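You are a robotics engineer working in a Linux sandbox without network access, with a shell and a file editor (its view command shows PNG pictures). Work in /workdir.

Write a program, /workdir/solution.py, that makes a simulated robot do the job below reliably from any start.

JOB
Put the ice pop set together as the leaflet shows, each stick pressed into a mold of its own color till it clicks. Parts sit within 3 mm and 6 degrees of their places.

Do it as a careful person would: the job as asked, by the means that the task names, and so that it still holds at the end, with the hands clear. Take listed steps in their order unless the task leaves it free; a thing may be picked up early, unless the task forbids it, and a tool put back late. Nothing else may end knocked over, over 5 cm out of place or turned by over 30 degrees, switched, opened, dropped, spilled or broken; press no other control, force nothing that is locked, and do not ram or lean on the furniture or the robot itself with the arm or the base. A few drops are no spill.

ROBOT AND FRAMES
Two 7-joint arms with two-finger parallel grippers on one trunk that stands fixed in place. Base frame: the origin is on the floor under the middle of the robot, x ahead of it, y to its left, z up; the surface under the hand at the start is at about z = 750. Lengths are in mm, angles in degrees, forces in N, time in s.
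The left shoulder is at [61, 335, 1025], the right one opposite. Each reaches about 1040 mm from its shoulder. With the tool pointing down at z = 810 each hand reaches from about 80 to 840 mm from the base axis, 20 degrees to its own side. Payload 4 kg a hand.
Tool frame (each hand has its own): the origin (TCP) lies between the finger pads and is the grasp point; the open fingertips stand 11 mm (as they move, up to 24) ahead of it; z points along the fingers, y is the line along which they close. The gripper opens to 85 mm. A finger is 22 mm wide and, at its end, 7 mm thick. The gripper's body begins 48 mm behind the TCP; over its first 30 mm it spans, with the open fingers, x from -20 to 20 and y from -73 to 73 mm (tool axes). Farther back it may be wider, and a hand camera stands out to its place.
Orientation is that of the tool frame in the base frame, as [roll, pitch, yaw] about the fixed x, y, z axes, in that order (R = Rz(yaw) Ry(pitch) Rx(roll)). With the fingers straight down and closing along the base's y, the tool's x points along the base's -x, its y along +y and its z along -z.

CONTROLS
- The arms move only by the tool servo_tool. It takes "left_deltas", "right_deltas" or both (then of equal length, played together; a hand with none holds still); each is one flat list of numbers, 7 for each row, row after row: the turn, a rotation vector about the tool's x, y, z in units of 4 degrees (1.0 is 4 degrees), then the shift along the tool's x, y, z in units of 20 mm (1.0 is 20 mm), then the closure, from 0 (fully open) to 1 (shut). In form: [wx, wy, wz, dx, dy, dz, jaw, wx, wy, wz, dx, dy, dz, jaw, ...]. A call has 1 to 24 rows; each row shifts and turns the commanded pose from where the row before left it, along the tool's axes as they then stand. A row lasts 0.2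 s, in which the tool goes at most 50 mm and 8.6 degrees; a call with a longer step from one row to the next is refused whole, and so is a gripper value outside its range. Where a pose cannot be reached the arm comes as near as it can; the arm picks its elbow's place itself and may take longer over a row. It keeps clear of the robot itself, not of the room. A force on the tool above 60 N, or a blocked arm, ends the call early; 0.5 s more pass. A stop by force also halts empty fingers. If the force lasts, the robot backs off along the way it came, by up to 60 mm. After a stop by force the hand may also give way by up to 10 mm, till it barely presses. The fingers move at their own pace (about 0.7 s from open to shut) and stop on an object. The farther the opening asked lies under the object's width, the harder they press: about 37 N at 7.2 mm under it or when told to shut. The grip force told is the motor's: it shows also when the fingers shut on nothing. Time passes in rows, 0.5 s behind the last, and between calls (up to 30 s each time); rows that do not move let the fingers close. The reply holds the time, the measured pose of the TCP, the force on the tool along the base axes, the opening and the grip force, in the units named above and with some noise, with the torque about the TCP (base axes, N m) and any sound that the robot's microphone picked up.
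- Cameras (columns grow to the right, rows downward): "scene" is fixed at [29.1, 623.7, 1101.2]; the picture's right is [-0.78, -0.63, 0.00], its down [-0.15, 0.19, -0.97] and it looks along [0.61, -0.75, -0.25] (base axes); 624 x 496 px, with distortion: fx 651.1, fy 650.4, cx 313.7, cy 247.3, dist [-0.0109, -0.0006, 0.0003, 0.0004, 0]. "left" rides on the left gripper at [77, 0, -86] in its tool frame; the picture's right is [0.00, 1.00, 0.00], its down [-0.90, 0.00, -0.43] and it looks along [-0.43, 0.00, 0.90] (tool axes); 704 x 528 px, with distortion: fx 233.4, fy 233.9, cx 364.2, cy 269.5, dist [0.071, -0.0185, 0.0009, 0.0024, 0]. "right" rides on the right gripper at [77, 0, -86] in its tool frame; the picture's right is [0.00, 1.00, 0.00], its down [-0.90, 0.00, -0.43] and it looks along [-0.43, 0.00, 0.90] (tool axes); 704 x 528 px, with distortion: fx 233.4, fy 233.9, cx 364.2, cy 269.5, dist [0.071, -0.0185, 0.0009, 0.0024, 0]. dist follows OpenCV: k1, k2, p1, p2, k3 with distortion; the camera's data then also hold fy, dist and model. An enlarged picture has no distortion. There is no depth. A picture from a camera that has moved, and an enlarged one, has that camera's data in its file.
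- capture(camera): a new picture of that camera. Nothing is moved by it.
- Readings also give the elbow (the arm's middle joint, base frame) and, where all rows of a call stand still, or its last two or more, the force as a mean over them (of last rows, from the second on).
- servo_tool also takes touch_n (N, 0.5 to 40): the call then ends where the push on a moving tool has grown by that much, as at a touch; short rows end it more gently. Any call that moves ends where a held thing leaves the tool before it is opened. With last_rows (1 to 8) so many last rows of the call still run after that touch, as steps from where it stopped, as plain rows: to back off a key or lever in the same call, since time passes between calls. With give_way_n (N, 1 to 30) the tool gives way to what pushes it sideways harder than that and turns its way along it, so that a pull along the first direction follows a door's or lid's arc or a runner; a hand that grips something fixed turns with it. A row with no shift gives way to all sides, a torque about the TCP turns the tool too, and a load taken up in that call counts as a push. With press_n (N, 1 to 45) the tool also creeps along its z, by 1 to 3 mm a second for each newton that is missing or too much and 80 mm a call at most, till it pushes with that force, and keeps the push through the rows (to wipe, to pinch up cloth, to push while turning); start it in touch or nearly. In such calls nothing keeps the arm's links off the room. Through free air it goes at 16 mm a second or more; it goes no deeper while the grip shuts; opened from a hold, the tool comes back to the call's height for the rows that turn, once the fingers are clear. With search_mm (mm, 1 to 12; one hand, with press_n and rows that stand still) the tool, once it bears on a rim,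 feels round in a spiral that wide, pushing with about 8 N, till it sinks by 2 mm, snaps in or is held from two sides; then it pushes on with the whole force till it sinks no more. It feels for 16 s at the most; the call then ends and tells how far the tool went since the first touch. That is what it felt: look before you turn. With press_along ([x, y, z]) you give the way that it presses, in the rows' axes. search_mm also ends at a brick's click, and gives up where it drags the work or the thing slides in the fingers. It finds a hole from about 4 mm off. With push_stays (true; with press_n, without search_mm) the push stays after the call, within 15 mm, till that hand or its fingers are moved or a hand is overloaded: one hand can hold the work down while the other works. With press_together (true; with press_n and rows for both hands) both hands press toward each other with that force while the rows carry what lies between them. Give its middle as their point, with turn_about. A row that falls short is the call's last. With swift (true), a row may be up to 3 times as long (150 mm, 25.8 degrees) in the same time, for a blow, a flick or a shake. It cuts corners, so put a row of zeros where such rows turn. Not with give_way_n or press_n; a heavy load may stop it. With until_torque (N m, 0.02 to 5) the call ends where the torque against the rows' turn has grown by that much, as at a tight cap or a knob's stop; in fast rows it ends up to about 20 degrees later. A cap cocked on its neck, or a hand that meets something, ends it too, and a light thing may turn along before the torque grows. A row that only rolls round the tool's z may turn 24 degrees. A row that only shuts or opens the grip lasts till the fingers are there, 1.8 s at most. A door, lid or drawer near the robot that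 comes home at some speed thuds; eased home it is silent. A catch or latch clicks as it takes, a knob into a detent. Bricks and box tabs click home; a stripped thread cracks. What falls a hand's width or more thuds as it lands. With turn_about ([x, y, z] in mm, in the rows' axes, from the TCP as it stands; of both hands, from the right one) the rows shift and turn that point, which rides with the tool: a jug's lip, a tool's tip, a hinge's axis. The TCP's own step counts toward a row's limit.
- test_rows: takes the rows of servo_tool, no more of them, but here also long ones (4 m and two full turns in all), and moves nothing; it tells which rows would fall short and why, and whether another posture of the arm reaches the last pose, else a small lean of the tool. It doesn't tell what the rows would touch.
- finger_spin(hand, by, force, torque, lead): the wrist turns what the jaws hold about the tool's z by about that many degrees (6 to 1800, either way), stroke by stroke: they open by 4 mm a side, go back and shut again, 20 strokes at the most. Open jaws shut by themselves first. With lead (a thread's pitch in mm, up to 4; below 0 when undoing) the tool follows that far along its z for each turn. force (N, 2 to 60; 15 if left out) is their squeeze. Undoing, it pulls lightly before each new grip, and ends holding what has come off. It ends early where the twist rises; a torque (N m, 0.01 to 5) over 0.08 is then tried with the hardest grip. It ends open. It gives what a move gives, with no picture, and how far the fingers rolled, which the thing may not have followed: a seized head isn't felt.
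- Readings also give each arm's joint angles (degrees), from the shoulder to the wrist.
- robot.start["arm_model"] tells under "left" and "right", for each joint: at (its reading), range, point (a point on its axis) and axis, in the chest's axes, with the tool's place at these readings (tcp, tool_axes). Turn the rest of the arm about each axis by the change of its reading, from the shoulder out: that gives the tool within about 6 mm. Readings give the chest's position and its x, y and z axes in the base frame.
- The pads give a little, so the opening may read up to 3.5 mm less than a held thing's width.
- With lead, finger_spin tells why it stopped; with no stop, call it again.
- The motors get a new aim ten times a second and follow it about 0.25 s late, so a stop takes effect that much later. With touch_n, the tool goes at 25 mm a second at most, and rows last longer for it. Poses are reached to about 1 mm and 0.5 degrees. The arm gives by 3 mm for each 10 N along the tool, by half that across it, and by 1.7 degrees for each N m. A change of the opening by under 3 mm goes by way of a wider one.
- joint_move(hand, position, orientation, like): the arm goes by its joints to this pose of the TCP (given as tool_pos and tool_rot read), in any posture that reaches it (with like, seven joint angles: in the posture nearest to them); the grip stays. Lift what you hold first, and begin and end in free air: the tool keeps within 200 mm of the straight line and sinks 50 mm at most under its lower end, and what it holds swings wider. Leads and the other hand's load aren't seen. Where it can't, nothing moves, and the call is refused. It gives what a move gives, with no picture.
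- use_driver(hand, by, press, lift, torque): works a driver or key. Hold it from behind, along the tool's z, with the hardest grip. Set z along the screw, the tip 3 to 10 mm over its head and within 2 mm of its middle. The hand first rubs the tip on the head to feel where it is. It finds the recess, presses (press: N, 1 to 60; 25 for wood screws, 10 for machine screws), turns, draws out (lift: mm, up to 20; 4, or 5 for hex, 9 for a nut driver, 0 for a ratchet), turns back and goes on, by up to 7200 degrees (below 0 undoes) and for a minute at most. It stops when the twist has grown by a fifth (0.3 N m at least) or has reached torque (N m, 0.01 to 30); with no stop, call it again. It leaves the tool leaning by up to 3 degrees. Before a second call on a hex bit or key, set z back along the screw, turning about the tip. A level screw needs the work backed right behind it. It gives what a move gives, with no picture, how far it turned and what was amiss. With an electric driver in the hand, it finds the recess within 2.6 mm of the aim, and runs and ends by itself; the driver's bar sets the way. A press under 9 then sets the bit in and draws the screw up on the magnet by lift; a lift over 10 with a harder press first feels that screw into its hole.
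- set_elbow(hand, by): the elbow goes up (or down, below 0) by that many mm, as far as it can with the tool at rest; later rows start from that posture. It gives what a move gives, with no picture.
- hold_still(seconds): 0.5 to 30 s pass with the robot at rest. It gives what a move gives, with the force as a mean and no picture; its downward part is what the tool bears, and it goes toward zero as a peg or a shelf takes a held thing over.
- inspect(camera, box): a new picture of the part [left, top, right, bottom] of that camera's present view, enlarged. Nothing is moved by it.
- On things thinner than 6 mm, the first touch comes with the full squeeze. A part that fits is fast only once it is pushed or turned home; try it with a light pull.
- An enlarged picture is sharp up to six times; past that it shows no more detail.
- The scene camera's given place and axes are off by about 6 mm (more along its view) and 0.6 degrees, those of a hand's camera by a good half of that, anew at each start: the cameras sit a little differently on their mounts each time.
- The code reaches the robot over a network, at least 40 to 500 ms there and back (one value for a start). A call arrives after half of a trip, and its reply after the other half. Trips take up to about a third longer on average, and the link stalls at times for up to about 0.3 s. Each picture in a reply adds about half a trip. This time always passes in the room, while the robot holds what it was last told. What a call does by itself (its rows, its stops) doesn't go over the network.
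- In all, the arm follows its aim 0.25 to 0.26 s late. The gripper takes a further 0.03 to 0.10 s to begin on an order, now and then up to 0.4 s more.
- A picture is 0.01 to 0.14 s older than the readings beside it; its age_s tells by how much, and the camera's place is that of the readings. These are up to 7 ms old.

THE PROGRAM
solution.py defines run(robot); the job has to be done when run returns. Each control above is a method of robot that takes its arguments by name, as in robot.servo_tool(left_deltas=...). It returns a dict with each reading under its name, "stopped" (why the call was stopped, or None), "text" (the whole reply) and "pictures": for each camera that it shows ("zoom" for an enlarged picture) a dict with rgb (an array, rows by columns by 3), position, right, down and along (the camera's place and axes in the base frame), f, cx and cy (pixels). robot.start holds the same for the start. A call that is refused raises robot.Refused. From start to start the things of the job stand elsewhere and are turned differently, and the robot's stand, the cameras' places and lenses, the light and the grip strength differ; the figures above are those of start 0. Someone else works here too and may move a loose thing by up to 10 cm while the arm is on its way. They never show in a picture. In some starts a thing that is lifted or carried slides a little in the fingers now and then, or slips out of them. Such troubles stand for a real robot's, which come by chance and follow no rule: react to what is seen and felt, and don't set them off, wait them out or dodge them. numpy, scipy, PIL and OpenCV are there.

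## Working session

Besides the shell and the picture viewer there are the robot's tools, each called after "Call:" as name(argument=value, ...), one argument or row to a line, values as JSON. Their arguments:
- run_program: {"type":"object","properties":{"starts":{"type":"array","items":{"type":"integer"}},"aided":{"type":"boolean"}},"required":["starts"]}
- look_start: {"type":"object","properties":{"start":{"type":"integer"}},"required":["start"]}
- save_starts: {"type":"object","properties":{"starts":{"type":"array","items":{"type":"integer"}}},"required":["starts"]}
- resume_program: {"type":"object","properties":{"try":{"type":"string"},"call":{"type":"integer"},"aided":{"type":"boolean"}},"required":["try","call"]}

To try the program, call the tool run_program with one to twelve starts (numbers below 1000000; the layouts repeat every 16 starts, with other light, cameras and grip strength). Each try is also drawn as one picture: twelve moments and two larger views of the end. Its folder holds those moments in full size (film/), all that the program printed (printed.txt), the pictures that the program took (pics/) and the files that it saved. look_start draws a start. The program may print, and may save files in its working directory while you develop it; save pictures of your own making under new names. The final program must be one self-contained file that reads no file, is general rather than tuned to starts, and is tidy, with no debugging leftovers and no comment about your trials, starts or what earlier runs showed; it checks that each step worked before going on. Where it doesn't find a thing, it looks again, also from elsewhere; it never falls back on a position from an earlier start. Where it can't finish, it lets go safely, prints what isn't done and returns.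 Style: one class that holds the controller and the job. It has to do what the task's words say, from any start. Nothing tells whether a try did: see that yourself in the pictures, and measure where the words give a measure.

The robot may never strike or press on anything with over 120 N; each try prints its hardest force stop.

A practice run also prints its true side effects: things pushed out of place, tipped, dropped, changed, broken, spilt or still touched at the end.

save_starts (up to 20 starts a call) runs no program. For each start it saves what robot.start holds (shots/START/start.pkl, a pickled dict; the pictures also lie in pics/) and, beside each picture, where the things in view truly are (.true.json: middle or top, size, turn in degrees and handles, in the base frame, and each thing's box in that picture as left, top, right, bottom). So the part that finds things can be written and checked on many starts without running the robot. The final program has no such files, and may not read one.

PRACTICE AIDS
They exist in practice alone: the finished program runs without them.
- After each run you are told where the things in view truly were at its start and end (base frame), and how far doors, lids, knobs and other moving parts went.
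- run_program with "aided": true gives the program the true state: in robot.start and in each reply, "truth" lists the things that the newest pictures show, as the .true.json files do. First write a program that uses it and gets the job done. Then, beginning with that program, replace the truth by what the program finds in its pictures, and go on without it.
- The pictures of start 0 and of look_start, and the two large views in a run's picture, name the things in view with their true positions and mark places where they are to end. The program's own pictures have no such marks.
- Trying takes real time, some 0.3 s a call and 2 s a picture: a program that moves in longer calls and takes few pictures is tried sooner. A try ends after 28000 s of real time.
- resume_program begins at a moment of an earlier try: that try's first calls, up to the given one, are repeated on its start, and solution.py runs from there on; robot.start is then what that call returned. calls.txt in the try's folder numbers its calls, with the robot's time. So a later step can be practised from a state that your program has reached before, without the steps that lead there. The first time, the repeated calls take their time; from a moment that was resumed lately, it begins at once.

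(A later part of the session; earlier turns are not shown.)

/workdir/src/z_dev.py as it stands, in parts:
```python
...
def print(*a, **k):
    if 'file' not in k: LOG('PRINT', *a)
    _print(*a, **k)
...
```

Call:
run_program(
  starts=[37,38,39,40,41,42,43,44,45,46],
)

```text
start 37: the program ran to its end; ended at 976 s after 480 calls; force stops 0; side effects: none; picture: runs/019_start37/film.png
truly, at the start (base frame, mm): blue stand leg middle [693.0, 255.0, 804.0], turned -90.0 degrees; blue stand leg middle [693.0, -95.0, 804.0], turned -90.0 degrees; white rack plate middle [698.0, 80.0, 776.0], turned -90.0 degrees; red ice pop mold middle [616.0, 255.0, 805.0], turned -96.0 degrees; yellow ice pop mold middle [455.0, 323.0, 805.0], turned -81.0 degrees; green ice pop mold middle [626.0, 473.0, 805.0], turned -105.0 degrees; green ice pop mold middle [497.0, 495.0, 805.0], turned 53.0 degrees; red ice pop mold middle [386.0, 253.0, 763.0], turned -104.0 degrees; yellow ice pop mold middle [703.0, 326.0, 805.0], turned 162.0 degrees; red ice pop stick middle [671.0, -235.0, 779.0], turned -148.0 degrees; yellow ice pop stick middle [373.0, 74.0, 767.0], turned 156.0 degrees; green ice pop stick middle [656.0, -293.0, 779.0], turned -97.0 degrees; green ice pop stick middle [448.0, -312.0, 779.0], turned 143.0 degrees; red ice pop stick middle [624.0, -152.0, 779.0], turned 175.0 degrees; yellow ice pop stick middle [263.0, -72.0, 767.0], turned -92.0 degrees; ice pop stand foot middle [538.0, 80.0, 775.0], turned -90.0 degrees
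truly, at the end (base frame, mm): blue stand leg middle [538.0, -28.0, 810.0], turned -90.0 degrees; blue stand leg middle [539.0, 188.0, 810.0], turned -90.0 degrees; white rack plate middle [539.0, 80.0, 852.0], turned -90.0 degrees; red ice pop mold middle [507.0, 80.0, 817.0], turned -90.0 degrees; yellow ice pop mold middle [572.0, 79.0, 817.0], turned -90.0 degrees; green ice pop mold middle [506.0, 145.0, 817.0], turned 89.0 degrees; green ice pop mold middle [571.0, 15.0, 817.0], turned 91.0 degrees; red ice pop mold middle [571.0, 145.0, 817.0], turned 89.0 degrees; yellow ice pop mold middle [507.0, 16.0, 817.0], turned -89.0 degrees; red ice pop stick middle [570.0, 145.0, 858.0], turned 90.0 degrees; yellow ice pop stick middle [507.0, 16.0, 858.0], turned 91.0 degrees; green ice pop stick middle [506.0, 145.0, 858.0], turned -90.0 degrees; green ice pop stick middle [571.0, 15.0, 858.0], turned 90.0 degrees; red ice pop stick middle [507.0, 80.0, 858.0], turned 90.0 degrees; yellow ice pop stick middle [572.0, 79.0, 858.0], turned -90.0 degrees
The set is put together.

start 38: the program ran to its end; ended at 932 s after 494 calls; force stops 0; side effects: none; picture: runs/019_start38/film.png
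truly, at the start (base frame, mm): blue stand leg middle [743.0, 105.0, 804.0], turned -90.0 degrees; blue stand leg middle [743.0, -245.0, 804.0], turned -90.0 degrees; white rack plate middle [748.0, -70.0, 776.0], turned -90.0 degrees; red ice pop mold middle [678.0, 288.0, 805.0], turned 59.0 degrees; yellow ice pop mold middle [460.0, 180.0, 793.0], turned -102.0 degrees; green ice pop mold middle [715.0, 184.0, 805.0], turned 144.0 degrees; green ice pop mold middle [597.0, 344.0, 805.0], turned -31.0 degrees; red ice pop mold middle [804.0, 189.0, 805.0], turned 133.0 degrees; yellow ice pop mold middle [511.0, 97.0, 805.0], turned -125.0 degrees; red ice pop stick middle [547.0, -458.0, 779.0], turned 67.0 degrees; yellow ice pop stick middle [455.0, -100.0, 767.0], turned -39.0 degrees; green ice pop stick middle [740.0, -396.0, 779.0], turned 124.0 degrees; green ice pop stick middle [387.0, -359.0, 767.0], turned 94.0 degrees; red ice pop stick middle [513.0, -302.0, 779.0], turned -95.0 degrees; yellow ice pop stick middle [735.0, -289.0, 779.0], turned -127.0 degrees; ice pop stand foot middle [588.0, -70.0, 775.0], turned -90.0 degrees
truly, at the end (base frame, mm): blue stand leg middle [589.0, -178.0, 810.0], turned -90.0 degrees; blue stand leg middle [589.0, 38.0, 810.0], turned -90.0 degrees; white rack plate middle [589.0, -70.0, 852.0], turned -90.0 degrees; red ice pop mold middle [557.0, -70.0, 817.0], turned 90.0 degrees; yellow ice pop mold middle [556.0, -135.0, 817.0], turned -90.0 degrees; green ice pop mold middle [622.0, -134.0, 817.0], turned 90.0 degrees; green ice pop mold middle [556.0, -7.0, 817.0], turned -90.0 degrees; red ice pop mold middle [621.0, -6.0, 817.0], turned 91.0 degrees; yellow ice pop mold middle [622.0, -70.0,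 817.0], turned 90.0 degrees; red ice pop stick middle [621.0, -5.0, 858.0], turned 90.0 degrees; yellow ice pop stick middle [621.0, -70.0, 858.0], turned -89.0 degrees; green ice pop stick middle [621.0, -135.0, 858.0], turned 90.0 degrees; green ice pop stick middle [556.0, -7.0, 858.0], turned -90.0 degrees; red ice pop stick middle [557.0, -70.0, 858.0], turned 90.0 degrees; yellow ice pop stick middle [556.0, -135.0, 858.0], turned 91.0 degrees; tray divider middle [438.0, 691.0, 788.0], turned -90.0 degrees
The set is put together.

start 39: the program ran to its end; ended at 1017 s after 557 calls; force stops 0; side effects: none; picture: runs/019_start39/film.png
truly, at the start (base frame, mm): blue stand leg middle [693.0, 205.0, 804.0], turned -90.0 degrees; blue stand leg middle [693.0, -145.0, 804.0], turned -90.0 degrees; white rack plate middle [698.0, 30.0, 776.0], turned -90.0 degrees; red ice pop mold middle [686.0, 347.0, 805.0], turned -1.0 degrees; yellow ice pop mold middle [417.0, 354.0, 793.0], turned -16.0 degrees; green ice pop mold middle [378.0, 168.0, 763.0], turned 91.0 degrees; green ice pop mold middle [547.0, 438.0, 805.0], turned 103.0 degrees; red ice pop mold middle [697.0, 286.0, 805.0], turned -43.0 degrees; yellow ice pop mold middle [624.0, 435.0, 805.0], turned 162.0 degrees; red ice pop stick middle [391.0, -257.0, 767.0], turned 164.0 degrees; yellow ice pop stick middle [557.0, -407.0, 770.0], turned 88.0 degrees; green ice pop stick middle [689.0, -330.0, 779.0], turned 76.0 degrees; green ice pop stick middle [576.0, -132.0, 779.0], turned 115.0 degrees; red ice pop stick middle [459.0, -256.0, 779.0], turned -141.0 degrees; yellow ice pop stick middle [685.0, -208.0, 779.0], turned -126.0 degrees; ice pop stand foot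 middle [538.0, 30.0, 775.0], turned -90.0 degrees
truly, at the end (base frame, mm): blue stand leg middle [539.0, -78.0, 810.0], turned -90.0 degrees; blue stand leg middle [539.0, 138.0, 810.0], turned -90.0 degrees; white rack plate middle [539.0, 30.0, 852.0], turned -90.0 degrees; red ice pop mold middle [571.0, 93.0, 817.0], turned -90.0 degrees; yellow ice pop mold middle [508.0, -35.0, 817.0], turned -90.0 degrees; green ice pop mold middle [571.0, -34.0, 817.0], turned -90.0 degrees; green ice pop mold middle [506.0, 94.0, 817.0], turned -89.0 degrees; red ice pop mold middle [508.0, 29.0, 817.0], turned 90.0 degrees; yellow ice pop mold middle [571.0, 30.0, 817.0], turned 90.0 degrees; red ice pop stick middle [571.0, 94.0, 858.0], turned 90.0 degrees; yellow ice pop stick middle [508.0, -34.0, 858.0], turned 90.0 degrees; green ice pop stick middle [506.0, 95.0, 858.0], turned 89.0 degrees; green ice pop stick middle [570.0, -34.0, 858.0], turned 90.0 degrees; red ice pop stick middle [508.0, 29.0, 858.0], turned -91.0 degrees; yellow ice pop stick middle [571.0, 31.0, 858.0], turned 90.0 degrees; tray divider middle [388.0, 791.0, 788.0], turned -90.0 degrees
the red mold is no longer where it was; looking again
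The set is put together.

start 40: the program ran to its end; ended at 889 s after 492 calls; force stops 0; side effects: none; picture: runs/019_start40/film.png
truly, at the start (base frame, mm): blue stand leg middle [693.0, 255.0, 804.0], turned -90.0 degrees; blue stand leg middle [693.0, -95.0, 804.0], turned -90.0 degrees; white rack plate middle [698.0, 80.0, 776.0], turned -90.0 degrees; red ice pop mold middle [647.0, 312.0, 805.0], turned -75.0 degrees; yellow ice pop mold middle [477.0, 545.0, 763.0], turned 174.0 degrees; green ice pop mold middle [430.0, 226.0, 793.0], turned 95.0 degrees; green ice pop mold middle [638.0, 384.0, 805.0], turned -45.0 degrees; red ice pop mold middle [421.0, 154.0, 793.0], turned -126.0 degrees; yellow ice pop mold middle [738.0, 334.0, 805.0], turned -6.0 degrees; red ice pop stick middle [660.0, -184.0, 779.0], turned 39.0 degrees; yellow ice pop stick middle [538.0, -214.0, 779.0], turned 12.0 degrees; green ice pop stick middle [457.0, -215.0, 779.0], turned 29.0 degrees; green ice pop stick middle [515.0, -305.0, 779.0], turned 84.0 degrees; red ice pop stick middle [576.0, -344.0, 779.0], turned -1.0 degrees; yellow ice pop stick middle [340.0, -156.0, 767.0], turned -64.0 degrees; ice pop stand foot middle [538.0, 80.0, 775.0], turned -90.0 degrees
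truly, at the end (base frame, mm): blue stand leg middle [539.0, -28.0, 810.0], turned -90.0 degrees; blue stand leg middle [538.0, 188.0, 810.0], turned -90.0 degrees; white rack plate middle [539.0, 81.0, 852.0], turned -90.0 degrees; red ice pop mold middle [570.0, 143.0, 817.0], turned 91.0 degrees; yellow ice pop mold middle [508.0, 17.0, 817.0], turned 91.0 degrees; green ice pop mold middle [571.0, 16.0, 817.0], turned -89.0 degrees; green ice pop mold middle [507.0, 144.0, 817.0], turned -89.0 degrees; red ice pop mold middle [507.0, 80.0, 817.0], turned -90.0 degrees; yellow ice pop mold middle [571.0, 80.0, 817.0], turned -89.0 degrees; red ice pop stick middle [507.0, 81.0, 858.0], turned 90.0 degrees; yellow ice pop stick middle [508.0, 17.0, 858.0], turned 90.0 degrees; green ice pop stick middle [507.0, 145.0, 858.0], turned 89.0 degrees; green ice pop stick middle [571.0, 17.0, 858.0], turned 91.0 degrees; red ice pop stick middle [570.0, 145.0, 858.0], turned 91.0 degrees; yellow ice pop stick middle [570.0, 80.0, 858.0], turned 90.0 degrees
The set is put together.

start 41: the program ran to its end; ended at 1039 s after 540 calls; force stops 0; side effects: none; picture: runs/019_start41/film.png
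truly, at the start (base frame, mm): blue stand leg middle [743.0, 105.0, 804.0], turned -90.0 degrees; blue stand leg middle [743.0, -245.0, 804.0], turned -90.0 degrees; white rack plate middle [748.0, -70.0, 776.0], turned -90.0 degrees; red ice pop mold middle [692.0, 296.0, 805.0], turned 104.0 degrees; yellow ice pop mold middle [531.0, 403.0, 763.0], turned 42.0 degrees; green ice pop mold middle [476.0, 244.0, 793.0], turned 117.0 degrees; green ice pop mold middle [717.0, 225.0, 805.0], turned 33.0 degrees; red ice pop mold middle [762.0, 151.0, 805.0], turned -103.0 degrees; yellow ice pop mold middle [623.0, 130.0, 805.0], turned -90.0 degrees; red ice pop stick middle [704.0, -411.0, 779.0], turned 127.0 degrees; yellow ice pop stick middle [678.0, -255.0, 779.0], turned -128.0 degrees; green ice pop stick middle [676.0, -327.0, 779.0], turned -163.0 degrees; green ice pop stick middle [505.0, -276.0, 780.0], turned -56.0 degrees; red ice pop stick middle [511.0, -416.0, 779.0], turned -32.0 degrees; yellow ice pop stick middle [579.0, -311.0, 795.0], turned -85.0 degrees; tray divider middle [438.0, 691.0, 788.0], turned -90.0 degrees
truly, at the end (base frame, mm): blue stand leg middle [589.0, -178.0, 810.0], turned -90.0 degrees; blue stand leg middle [589.0, 38.0, 810.0], turned -90.0 degrees; white rack plate middle [589.0, -70.0, 852.0], turned -90.0 degrees; red ice pop mold middle [557.0, -70.0, 817.0], turned 90.0 degrees; yellow ice pop mold middle [556.0, -135.0, 817.0], turned -91.0 degrees; green ice pop mold middle [621.0, -135.0, 817.0], turned -89.0 degrees; green ice pop mold middle [558.0, -5.0, 817.0], turned -89.0 degrees; red ice pop mold middle [622.0, -7.0, 817.0], turned -90.0 degrees; yellow ice pop mold middle [621.0, -70.0, 817.0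], turned -91.0 degrees; red ice pop stick middle [621.0, -6.0, 858.0], turned 90.0 degrees; yellow ice pop stick middle [556.0, -134.0, 858.0], turned 90.0 degrees; green ice pop stick middle [558.0, -5.0, 858.0], turned 87.0 degrees; green ice pop stick middle [621.0, -134.0, 858.0], turned 90.0 degrees; red ice pop stick middle [557.0, -70.0, 858.0], turned -91.0 degrees; yellow ice pop stick middle [620.0, -70.0, 858.0], turned -90.0 degrees; tray divider middle [438.0, 691.0, 788.0], turned -90.0 degrees
the green stick slipped out; looking again
The set is put together.

start 42: the program ran to its end; ended at 1041 s after 549 calls; force stops 0; side effects: none; picture: runs/019_start42/film.png
truly, at the start (base frame, mm): blue stand leg middle [743.0, 205.0, 804.0], turned -90.0 degrees; blue stand leg middle [743.0, -145.0, 804.0], turned -90.0 degrees; white rack plate middle [748.0, 30.0, 776.0], turned -90.0 degrees; red ice pop mold middle [458.0, 44.0, 793.0], turned 169.0 degrees; yellow ice pop mold middle [748.0, 281.0, 805.0], turned 68.0 degrees; green ice pop mold middle [480.0, 379.0, 793.0], turned -109.0 degrees; green ice pop mold middle [670.0, 273.0, 805.0], turned 82.0 degrees; red ice pop mold middle [558.0, 436.0, 805.0], turned 94.0 degrees; yellow ice pop mold middle [441.0, 235.0, 763.0], turned 102.0 degrees; red ice pop stick middle [399.0, -355.0, 767.0], turned -62.0 degrees; yellow ice pop stick middle [565.0, -351.0, 779.0], turned -115.0 degrees; green ice pop stick middle [367.0, -205.0, 767.0], turned -100.0 degrees; green ice pop stick middle [751.0, -215.0, 779.0], turned 105.0 degrees; red ice pop stick middle [671.0, -384.0, 779.0], turned 159.0 degrees; yellow ice pop stick middle [406.0, -70.0, 767.0],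 turned 38.0 degrees; ice pop stand foot middle [588.0, 30.0, 775.0], turned -90.0 degrees
truly, at the end (base frame, mm): blue stand leg middle [589.0, -78.0, 810.0], turned -90.0 degrees; blue stand leg middle [588.0, 138.0, 810.0], turned -90.0 degrees; white rack plate middle [589.0, 30.0, 852.0], turned -90.0 degrees; red ice pop mold middle [620.0, 94.0, 817.0], turned -89.0 degrees; yellow ice pop mold middle [621.0, 30.0, 817.0], turned 89.0 degrees; green ice pop mold middle [622.0, -34.0, 817.0], turned -88.0 degrees; green ice pop mold middle [556.0, 94.0, 817.0], turned -89.0 degrees; red ice pop mold middle [556.0, 29.0, 817.0], turned 91.0 degrees; yellow ice pop mold middle [556.0, -33.0, 817.0], turned -89.0 degrees; red ice pop stick middle [556.0, 30.0, 858.0], turned 91.0 degrees; yellow ice pop stick middle [556.0, -35.0, 858.0], turned 90.0 degrees; green ice pop stick middle [621.0, -34.0, 858.0], turned 90.0 degrees; green ice pop stick middle [556.0, 94.0, 858.0], turned 90.0 degrees; red ice pop stick middle [620.0, 95.0, 858.0], turned 89.0 degrees; yellow ice pop stick middle [621.0, 30.0, 858.0], turned -90.0 degrees
the red stick slipped out; looking again
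the green stick slipped out; looking again
The set is put together.

start 43: the program ran to its end; ended at 956 s after 494 calls; force stops 0; side effects: none; picture: runs/019_start43/film.png
truly, at the start (base frame, mm): blue stand leg middle [693.0, 255.0, 804.0], turned -90.0 degrees; blue stand leg middle [693.0, -95.0, 804.0], turned -90.0 degrees; white rack plate middle [698.0, 80.0, 776.0], turned -90.0 degrees; red ice pop mold middle [410.0, 428.0, 793.0], turned -157.0 degrees; yellow ice pop mold middle [744.0, 329.0, 805.0], turned 132.0 degrees; green ice pop mold middle [555.0, 520.0, 793.0], turned -18.0 degrees; green ice pop mold middle [647.0, 419.0, 805.0], turned -28.0 degrees; red ice pop mold middle [367.0, 147.0, 763.0], turned 96.0 degrees; yellow ice pop mold middle [629.0, 306.0, 805.0], turned 70.0 degrees; red ice pop stick middle [564.0, -356.0, 767.0], turned 7.0 degrees; yellow ice pop stick middle [541.0, -215.0, 779.0], turned 171.0 degrees; green ice pop stick middle [496.0, -355.0, 770.0], turned 53.0 degrees; green ice pop stick middle [402.0, -209.0, 767.0], turned -170.0 degrees; red ice pop stick middle [486.0, -101.0, 812.0], turned 25.0 degrees; yellow ice pop stick middle [716.0, -241.0, 779.0], turned 107.0 degrees; ice pop stand foot middle [538.0, 80.0, 775.0], turned -90.0 degrees
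truly, at the end (base frame, mm): blue stand leg middle [538.0, -28.0, 810.0], turned 90.0 degrees; blue stand leg middle [538.0, 188.0, 810.0], turned -90.0 degrees; white rack plate middle [539.0, 80.0, 852.0], turned -90.0 degrees; red ice pop mold middle [506.0, 81.0, 817.0], turned 90.0 degrees; yellow ice pop mold middle [507.0, 16.0, 817.0], turned 91.0 degrees; green ice pop mold middle [507.0, 143.0, 817.0], turned 89.0 degrees; green ice pop mold middle [571.0, 17.0, 817.0], turned -87.0 degrees; red ice pop mold middle [571.0, 145.0, 817.0], turned -91.0 degrees; yellow ice pop mold middle [571.0, 80.0, 817.0], turned 90.0 degrees; red ice pop stick middle [506.0, 80.0, 858.0], turned 90.0 degrees; yellow ice pop stick middle [506.0, 17.0, 858.0], turned 89.0 degrees; green ice pop stick middle [507.0, 143.0, 858.0], turned 90.0 degrees; green ice pop stick middle [571.0, 17.0, 858.0], turned 89.0 degrees; red ice pop stick middle [570.0, 145.0, 858.0], turned -90.0 degrees; yellow ice pop stick middle [570.0, 80.0, 858.0], turned 90.0 degrees
the yellow stick slipped out; looking again
The set is put together.

start 44: the program ran to its end; ended at 1441 s after 704 calls; force stops 0; side effects: none; picture: runs/019_start44/film.png
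truly, at the start (base frame, mm): blue stand leg middle [693.0, 255.0, 804.0], turned -90.0 degrees; blue stand leg middle [693.0, -95.0, 804.0], turned -90.0 degrees; white rack plate middle [698.0, 80.0, 776.0], turned -90.0 degrees; red ice pop mold middle [736.0, 330.0, 805.0], turned 77.0 degrees; yellow ice pop mold middle [414.0, 236.0, 793.0], turned 131.0 degrees; green ice pop mold middle [395.0, 123.0, 763.0], turned 75.0 degrees; green ice pop mold middle [404.0, 426.0, 763.0], turned -144.0 degrees; red ice pop mold middle [510.0, 547.0, 763.0], turned 34.0 degrees; yellow ice pop mold middle [633.0, 434.0, 805.0], turned 91.0 degrees; red ice pop stick middle [656.0, -211.0, 779.0], turned -49.0 degrees; yellow ice pop stick middle [404.0, -86.0, 767.0], turned -4.0 degrees; green ice pop stick middle [440.0, -388.0, 767.0], turned -58.0 degrees; green ice pop stick middle [451.0, -326.0, 779.0], turned -101.0 degrees; red ice pop stick middle [330.0, -259.0, 767.0], turned 95.0 degrees; yellow ice pop stick middle [511.0, -215.0, 811.0], turned 9.0 degrees; ice pop stand foot middle [538.0, 80.0, 775.0], turned -90.0 degrees
truly, at the end (base frame, mm): blue stand leg middle [536.0, -26.0, 810.0], turned -91.0 degrees; blue stand leg middle [539.0, 190.0, 810.0], turned -91.0 degrees; white rack plate middle [537.0, 81.0, 852.0], turned -91.0 degrees; red ice pop mold middle [504.0, 82.0, 817.0], turned 89.0 degrees; yellow ice pop mold middle [504.0, 17.0, 817.0], turned 90.0 degrees; green ice pop mold middle [507.0, 146.0, 817.0], turned 90.0 degrees; green ice pop mold middle [568.0, 16.0, 817.0], turned 91.0 degrees; red ice pop mold middle [570.0, 144.0, 817.0], turned -90.0 degrees; yellow ice pop mold middle [569.0, 80.0, 817.0], turned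 89.0 degrees; red ice pop stick middle [569.0, 144.0, 858.0], turned 89.0 degrees; yellow ice pop stick middle [568.0, 81.0, 858.0], turned -91.0 degrees; green ice pop stick middle [507.0, 146.0, 858.0], turned 89.0 degrees; green ice pop stick middle [567.0, 16.0, 858.0], turned 89.0 degrees; red ice pop stick middle [504.0, 83.0, 858.0], turned -92.0 degrees; yellow ice pop stick middle [504.0, 18.0, 858.0], turned 90.0 degrees
the green mold does not go in; looking again
the green mold slipped out; looking again
solution.py:958: UserWarning: Gimbal lock detected. Setting third angle to zero since it is not possible to uniquely determine all angles.
  and self.swing(hand, way[-1], goals[index[0]])):
the yellow stick slipped out; looking again
The set is put together.

start 45: the program ran to its end; ended at 974 s after 549 calls; force stops 0; side effects: none; picture: runs/019_start45/film.png
truly, at the start (base frame, mm): blue stand leg middle [693.0, 55.0, 804.0], turned -90.0 degrees; blue stand leg middle [693.0, -295.0, 804.0], turned -90.0 degrees; white rack plate middle [698.0, -120.0, 776.0], turned -90.0 degrees; red ice pop mold middle [520.0, 320.0, 793.0], turned -53.0 degrees; yellow ice pop mold middle [416.0, 46.0, 793.0], turned 142.0 degrees; green ice pop mold middle [404.0, -178.0, 793.0], turned -171.0 degrees; green ice pop mold middle [669.0, 183.0, 805.0], turned 158.0 degrees; red ice pop mold middle [636.0, 105.0, 805.0], turned 119.0 degrees; yellow ice pop mold middle [451.0, 233.0, 805.0], turned -89.0 degrees; red ice pop stick middle [637.0, -410.0, 779.0], turned -95.0 degrees; yellow ice pop stick middle [400.0, -299.0, 767.0], turned 158.0 degrees; green ice pop stick middle [562.0, -515.0, 779.0], turned 34.0 degrees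; green ice pop stick middle [717.0, -395.0, 779.0], turned 18.0 degrees; red ice pop stick middle [464.0, -300.0, 779.0], turned 12.0 degrees; yellow ice pop stick middle [322.0, -99.0, 767.0], turned -77.0 degrees; ice pop stand foot middle [538.0, -120.0, 775.0], turned -90.0 degrees
truly, at the end (base frame, mm): blue stand leg middle [538.0, -228.0, 810.0], turned 91.0 degrees; blue stand leg middle [536.0, -12.0, 810.0], turned 91.0 degrees; white rack plate middle [537.0, -120.0, 852.0], turned -89.0 degrees; red ice pop mold middle [506.0, -120.0, 817.0], turned -88.0 degrees; yellow ice pop mold middle [570.0, -119.0, 817.0], turned 92.0 degrees; green ice pop mold middle [570.0, -184.0, 817.0], turned -89.0 degrees; green ice pop mold middle [505.0, -56.0, 817.0], turned 90.0 degrees; red ice pop mold middle [569.0, -56.0, 817.0], turned 90.0 degrees; yellow ice pop mold middle [506.0, -185.0, 817.0], turned -89.0 degrees; red ice pop stick middle [568.0, -56.0, 858.0], turned 89.0 degrees; yellow ice pop stick middle [506.0, -185.0, 858.0], turned 91.0 degrees; green ice pop stick middle [505.0, -55.0, 858.0], turned 90.0 degrees; green ice pop stick middle [570.0, -183.0, 858.0], turned 91.0 degrees; red ice pop stick middle [506.0, -120.0, 858.0], turned 90.0 degrees; yellow ice pop stick middle [569.0, -120.0, 858.0], turned 91.0 degrees; tray divider middle [388.0, 641.0, 788.0], turned -90.0 degrees
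the green stick slipped out; looking again
The set is put together.

start 46: the program ran to its end; ended at 927 s after 493 calls; force stops 0; side effects: none; picture: runs/019_start46/film.png
truly, at the start (base frame, mm): blue stand leg middle [743.0, 205.0, 804.0], turned -90.0 degrees; blue stand leg middle [743.0, -145.0, 804.0], turned -90.0 degrees; white rack plate middle [748.0, 30.0, 776.0], turned -90.0 degrees; red ice pop mold middle [623.0, 370.0, 805.0], turned 87.0 degrees; yellow ice pop mold middle [497.0, 272.0, 805.0], turned 112.0 degrees; green ice pop mold middle [684.0, 374.0, 805.0], turned 96.0 degrees; green ice pop mold middle [748.0, 292.0, 805.0], turned 77.0 degrees; red ice pop mold middle [547.0, 435.0, 805.0], turned 10.0 degrees; yellow ice pop mold middle [623.0, 230.0, 805.0], turned -90.0 degrees; red ice pop stick middle [594.0, -407.0, 768.0], turned 49.0 degrees; yellow ice pop stick middle [701.0, -206.0, 779.0], turned 111.0 degrees; green ice pop stick middle [508.0, -154.0, 779.0], turned -77.0 degrees; green ice pop stick middle [681.0, -360.0, 779.0], turned 135.0 degrees; red ice pop stick middle [590.0, -283.0, 779.0], turned 3.0 degrees; yellow ice pop stick middle [493.0, -249.0, 777.0], turned -70.0 degrees; ice pop stand foot middle [588.0, 30.0, 775.0], turned -90.0 degrees
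truly, at the end (base frame, mm): blue stand leg middle [589.0, -78.0, 810.0], turned -90.0 degrees; blue stand leg middle [588.0, 138.0, 810.0], turned -90.0 degrees; white rack plate middle [589.0, 30.0, 852.0], turned -90.0 degrees; red ice pop mold middle [556.0, 31.0, 817.0], turned 90.0 degrees; yellow ice pop mold middle [557.0, -33.0, 817.0], turned -88.0 degrees; green ice pop mold middle [557.0, 93.0, 817.0], turned 91.0 degrees; green ice pop mold middle [621.0, -34.0, 817.0], turned -87.0 degrees; red ice pop mold middle [621.0, 94.0, 817.0], turned -88.0 degrees; yellow ice pop mold middle [622.0, 30.0, 817.0], turned -89.0 degrees; red ice pop stick middle [621.0, 95.0, 858.0], turned 90.0 degrees; yellow ice pop stick middle [557.0, -33.0, 858.0], turned 90.0 degrees; green ice pop stick middle [621.0, -33.0, 858.0], turned 91.0 degrees; green ice pop stick middle [557.0, 94.0, 858.0], turned 90.0 degrees; red ice pop stick middle [556.0, 31.0, 858.0], turned 92.0 degrees; yellow ice pop stick middle [621.0, 30.0, 858.0], turned -88.0 degrees
The set is put together.
```

```bash
cd /workdir && cp solution.py sol_019.py && cp -r src src_v5 && ls runs/019_start44 && cat runs/019_start44/printed.txt && grep -n "" runs/019_start44/calls.txt | sed -n 1,5p; ls runs/019_start44/pics | wc -l; df -h /workdir | tail -1
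```

```text
calls.txt
film
film.png
pics
printed.txt
solution.py
the green mold does not go in; looking again
the green mold slipped out; looking again
solution.py:958: UserWarning: Gimbal lock detected. Setting third angle to zero since it is not possible to uniquely determine all angles.
  and self.swing(hand, way[-1], goals[index[0]])):
the yellow stick slipped out; looking again
The set is put together.
1:1 4.7 s joint_move
2:2 7.3 s joint_move
3:3 7.6 s inspect
4:4 10.8 s joint_move
5:5 11.0 s inspect
378
/dev/vda        252G  3.1G   79G   4% /
```

View /workdir/runs/019_start44/film.png

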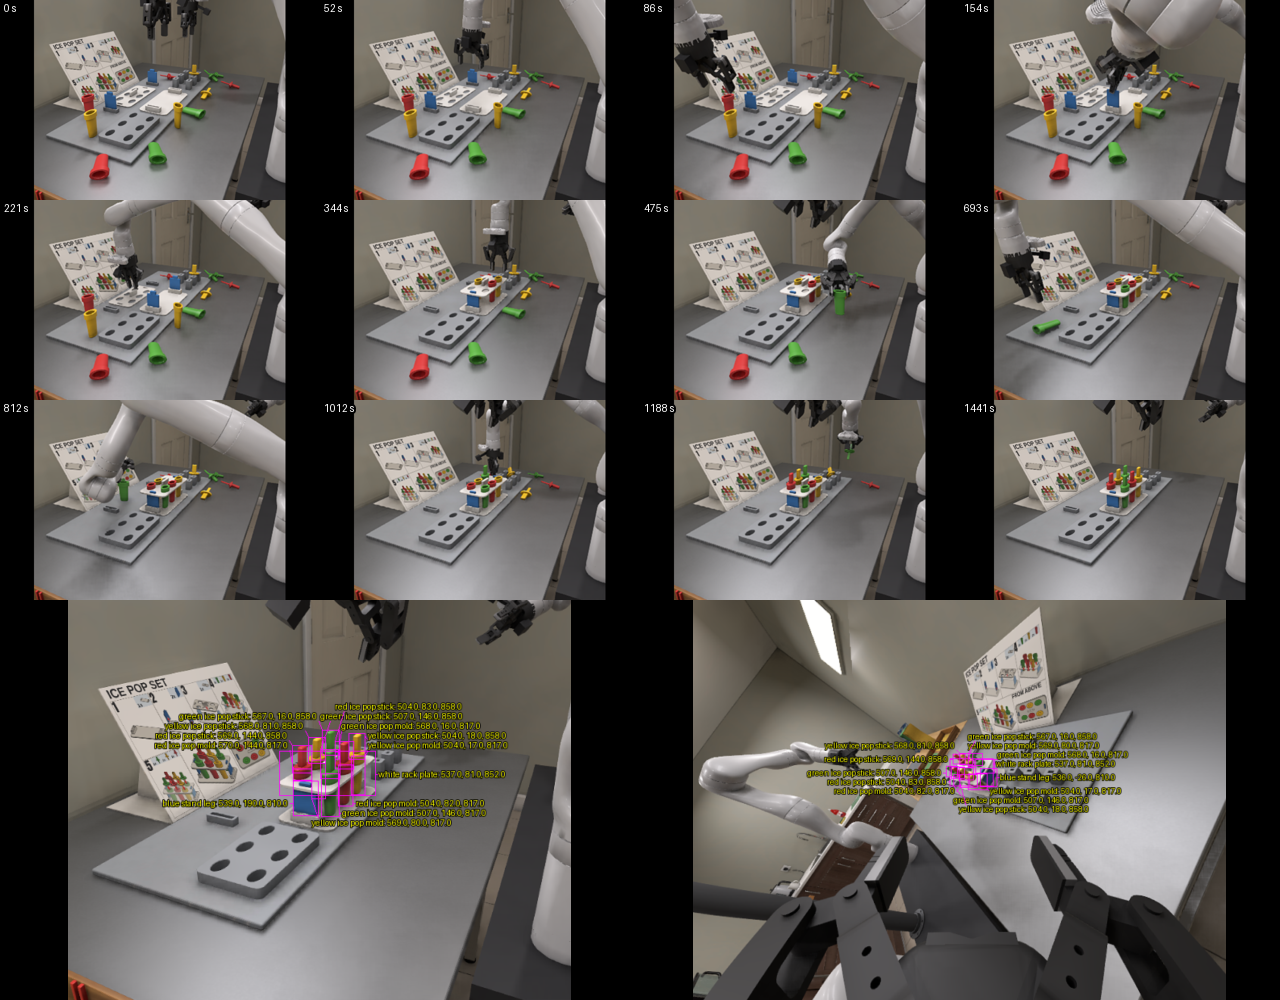

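```bash
cd /workdir && cat > verify.py <<'EOF'
import numpy as np, sys
def check(start, x0, y0, legs, plate, molds, sticks):
    """legs: [(x,y,z,yaw)], molds/sticks: [(colour,x,y,z,yaw)]"""
    want = {(1,1):'r',(1,0):'y',(1,-1):'g',(-1,1):'g',(-1,0):'r',(-1,-1):'y'}
    def ang(a): return abs((a-90+90)%180-90)
    worst, wa, rel = 0,0,0
    for x,y,z,a in legs:
        worst=max(worst,np.linalg.norm([x-x0,abs(y-y0)-108,z-810])); wa=max(wa,ang(a))
    x,y,z,a=plate; worst=max(worst,np.linalg.norm([x-x0,y-y0,z-852])); wa=max(wa,ang(a))
    L=np.array(sorted(legs,key=lambda l:l[1]))[:,:2]; c=L.mean(0); d=(L[1]-L[0]); d/=np.linalg.norm(d); e=np.array([d[1],-d[0]])
    ok=True
    for items,h in ((molds,817),(sticks,858)):
        seen=set()
        for col,x,y,z,a in items:
            k=(int(np.sign(x-x0)),int(round((y-y0)/64))); seen.add(k); ok&=want[k]==col
            worst=max(worst,np.linalg.norm([x-x0-32*k[0],y-y0-64*k[1],z-h])); wa=max(wa,ang(a))
            rel=max(rel,np.linalg.norm(np.array([x,y])-c-32*k[0]*e-64*k[1]*d))
        ok&=len(seen)==6
    print(start,'colours',ok,'worst mm vs the foot as it first stood %.1f'%worst,'vs the stand as it ends %.1f'%rel,'worst deg',wa)
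def parse(line):
    p=line.split('|'); start,x0,y0=map(int,p[0].split())
    n=lambda s:[float(v) for v in s.split()]
    c=lambda s:[(t.split()[0],*n(' '.join(t.split()[1:]))) for t in s.split(',')]
    check(start,x0,y0,[n(t) for t in p[1].split(',')],n(p[2]),c(p[3]),c(p[4]))
for line in open(sys.argv[1]):
    if line.strip(): parse(line)
EOF
cat > e019.txt <<'EOF'
37 538 80|538 -28 810 -90,539 188 810 -90|539 80 852 -90|r 507 80 817 -90,y 572 79 817 -90,g 506 145 817 89,g 571 15 817 91,r 571 145 817 89,y 507 16 817 -89|r 570 145 858 90,y 507 16 858 91,g 506 145 858 -90,g 571 15 858 90,r 507 80 858 90,y 572 79 858 -90
38 588 -70|589 -178 810 -90,589 38 810 -90|589 -70 852 -90|r 557 -70 817 90,y 556 -135 817 -90,g 622 -134 817 90,g 556 -7 817 -90,r 621 -6 817 91,y 622 -70 817 90|r 621 -5 858 90,y 621 -70 858 -89,g 621 -135 858 90,g 556 -7 858 -90,r 557 -70 858 90,y 556 -135 858 91
39 538 30|539 -78 810 -90,539 138 810 -90|539 30 852 -90|r 571 93 817 -90,y 508 -35 817 -90,g 571 -34 817 -90,g 506 94 817 -89,r 508 29 817 90,y 571 30 817 90|r 571 94 858 90,y 508 -34 858 90,g 506 95 858 89,g 570 -34 858 90,r 508 29 858 -91,y 571 31 858 90
40 538 80|539 -28 810 -90,538 188 810 -90|539 81 852 -90|r 570 143 817 91,y 508 17 817 91,g 571 16 817 -89,g 507 144 817 -89,r 507 80 817 -90,y 571 80 817 -89|r 507 81 858 90,y 508 17 858 90,g 507 145 858 89,g 571 17 858 91,r 570 145 858 91,y 570 80 858 90
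41 588 -70|589 -178 810 -90,589 38 810 -90|589 -70 852 -90|r 557 -70 817 90,y 556 -135 817 -91,g 621 -135 817 -89,g 558 -5 817 -89,r 622 -7 817 -90,y 621 -70 817 -91|r 621 -6 858 90,y 556 -134 858 90,g 558 -5 858 87,g 621 -134 858 90,r 557 -70 858 -91,y 620 -70 858 -90
42 588 30|589 -78 810 -90,588 138 810 -90|589 30 852 -90|r 620 94 817 -89,y 621 30 817 89,g 622 -34 817 -88,g 556 94 817 -89,r 556 29 817 91,y 556 -33 817 -89|r 556 30 858 91,y 556 -35 858 90,g 621 -34 858 90,g 556 94 858 90,r 620 95 858 89,y 621 30 858 -90
43 538 80|538 -28 810 90,538 188 810 -90|539 80 852 -90|r 506 81 817 90,y 507 16 817 91,g 507 143 817 89,g 571 17 817 -87,r 571 145 817 -91,y 571 80 817 90|r 506 80 858 90,y 506 17 858 89,g 507 143 858 90,g 571 17 858 89,r 570 145 858 -90,y 570 80 858 90
44 538 80|536 -26 810 -91,539 190 810 -91|537 81 852 -91|r 504 82 817 89,y 504 17 817 90,g 507 146 817 90,g 568 16 817 91,r 570 144 817 -90,y 569 80 817 89|r 569 144 858 89,y 568 81 858 -91,g 507 146 858 89,g 567 16 858 89,r 504 83 858 -92,y 504 18 858 90
45 538 -120|538 -228 810 91,536 -12 810 91|537 -120 852 -89|r 506 -120 817 -88,y 570 -119 817 92,g 570 -184 817 -89,g 505 -56 817 90,r 569 -56 817 90,y 506 -185 817 -89|r 568 -56 858 89,y 506 -185 858 91,g 505 -55 858 90,g 570 -183 858 91,r 506 -120 858 90,y 569 -120 858 91
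46 588 30|589 -78 810 -90,588 138 810 -90|589 30 852 -90|r 556 31 817 90,y 557 -33 817 -88,g 557 93 817 91,g 621 -34 817 -87,r 621 94 817 -88,y 622 30 817 -89|r 621 95 858 90,y 557 -33 858 90,g 621 -33 858 91,g 557 94 858 90,r 556 31 858 92,y 621 30 858 -88
EOF
python3 verify.py e019.txt; cat runs/019_start44/calls.txt | awk 'NR>=190 && NR<=330' | grep -v inspect | cut -c1-120 | head -90
```

```text
37 colours True worst mm vs the foot as it first stood 2.2 vs the stand as it ends 1.7 worst deg 1.0
38 colours True worst mm vs the foot as it first stood 2.0 vs the stand as it ends 1.4 worst deg 1.0
39 colours True worst mm vs the foot as it first stood 2.2 vs the stand as it ends 1.4 worst deg 1.0
40 colours True worst mm vs the foot as it first stood 2.2 vs the stand as it ends 1.7 worst deg 1.0
41 colours True worst mm vs the foot as it first stood 2.2 vs the stand as it ends 1.4 worst deg 3.0
42 colours True worst mm vs the foot as it first stood 2.0 vs the stand as it ends 1.4 worst deg 2.0
43 colours True worst mm vs the foot as it first stood 1.4 vs the stand as it ends 1.4 worst deg 3.0
44 colours True worst mm vs the foot as it first stood 3.6 vs the stand as it ends 2.2 worst deg 2.0
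45 colours True worst mm vs the foot as it first stood 2.0 vs the stand as it ends 1.4 worst deg 2.0
46 colours True worst mm vs the foot as it first stood 2.0 vs the stand as it ends 1.5 worst deg 3.0
191 364.3 s joint_move
192 365.9 s servo_tool
193 374.1 s joint_move
195 376.3 s joint_move
196 378.1 s servo_tool
197 380.0 s servo_tool
198 381.6 s servo_tool
199 383.6 s servo_tool
200 394.3 s joint_move
201 396.3 s servo_tool
204 399.1 s joint_move
205 400.7 s servo_tool
206 402.3 s servo_tool
207 403.6 s servo_tool
208 404.6 s joint_move
209 406.6 s servo_tool
212 409.1 s joint_move
213 410.6 s servo_tool
214 412.2 s servo_tool
215 413.4 s servo_tool
216 414.5 s joint_move
217 416.5 s servo_tool
220 419.0 s joint_move
221 420.5 s servo_tool
222 422.1 s servo_tool
223 423.1 s servo_tool
224 424.2 s joint_move
225 426.2 s servo_tool
228 428.7 s joint_move
229 431.2 s servo_tool
230 434.5 s servo_tool
231 436.7 s servo_tool
232 440.9 s joint_move
233 443.2 s joint_move
234 445.2 s joint_move
235 449.3 s joint_move
236 453.2 s joint_move
237 458.6 s servo_tool
240 463.1 s servo_tool
241 464.8 s servo_tool
242 466.3 s joint_move
243 471.6 s servo_tool
246 475.0 s servo_tool
247 476.9 s servo_tool
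248 479.6 s joint_move
249 484.9 s servo_tool
252 487.0 s joint_move
253 488.6 s servo_tool
254 489.8 s servo_tool
255 491.4 s servo_tool
256 493.2 s servo_tool
257 494.6 s servo_tool
258 498.4 s joint_move
259 502.1 s joint_move
261 506.0 s joint_move
263 509.1 s joint_move
265 518.0 s joint_move
267 521.2 s joint_move
269 525.7 s joint_move
271 530.4 s joint_move
272 531.8 s servo_tool
273 537.6 s joint_move
275 542.3 s joint_move
277 545.7 s joint_move
279 549.4 s joint_move
281 552.1 s joint_move
283 555.8 s joint_move
285 559.8 s servo_tool
286 565.4 s joint_move
288 568.0 s joint_move
289 569.8 s servo_tool
290 571.0 s servo_tool
291 572.8 s servo_tool
292 574.2 s servo_tool
293 575.8 s servo_tool
294 577.6 s servo_tool
295 583.1 s joint_move
296 585.1 s servo_tool
299 587.3 s joint_move
300 590.7 s servo_tool
301 592.7 s servo_tool
302 593.9 s servo_tool
303 595.5 s servo_tool
304 596.5 s servo_tool
307 599.5 s servo_tool
308 609.6 s joint_move
310 611.8 s joint_move
311 613.4 s servo_tool
312 615.3 s servo_tool
313 618.1 s servo_tool
```

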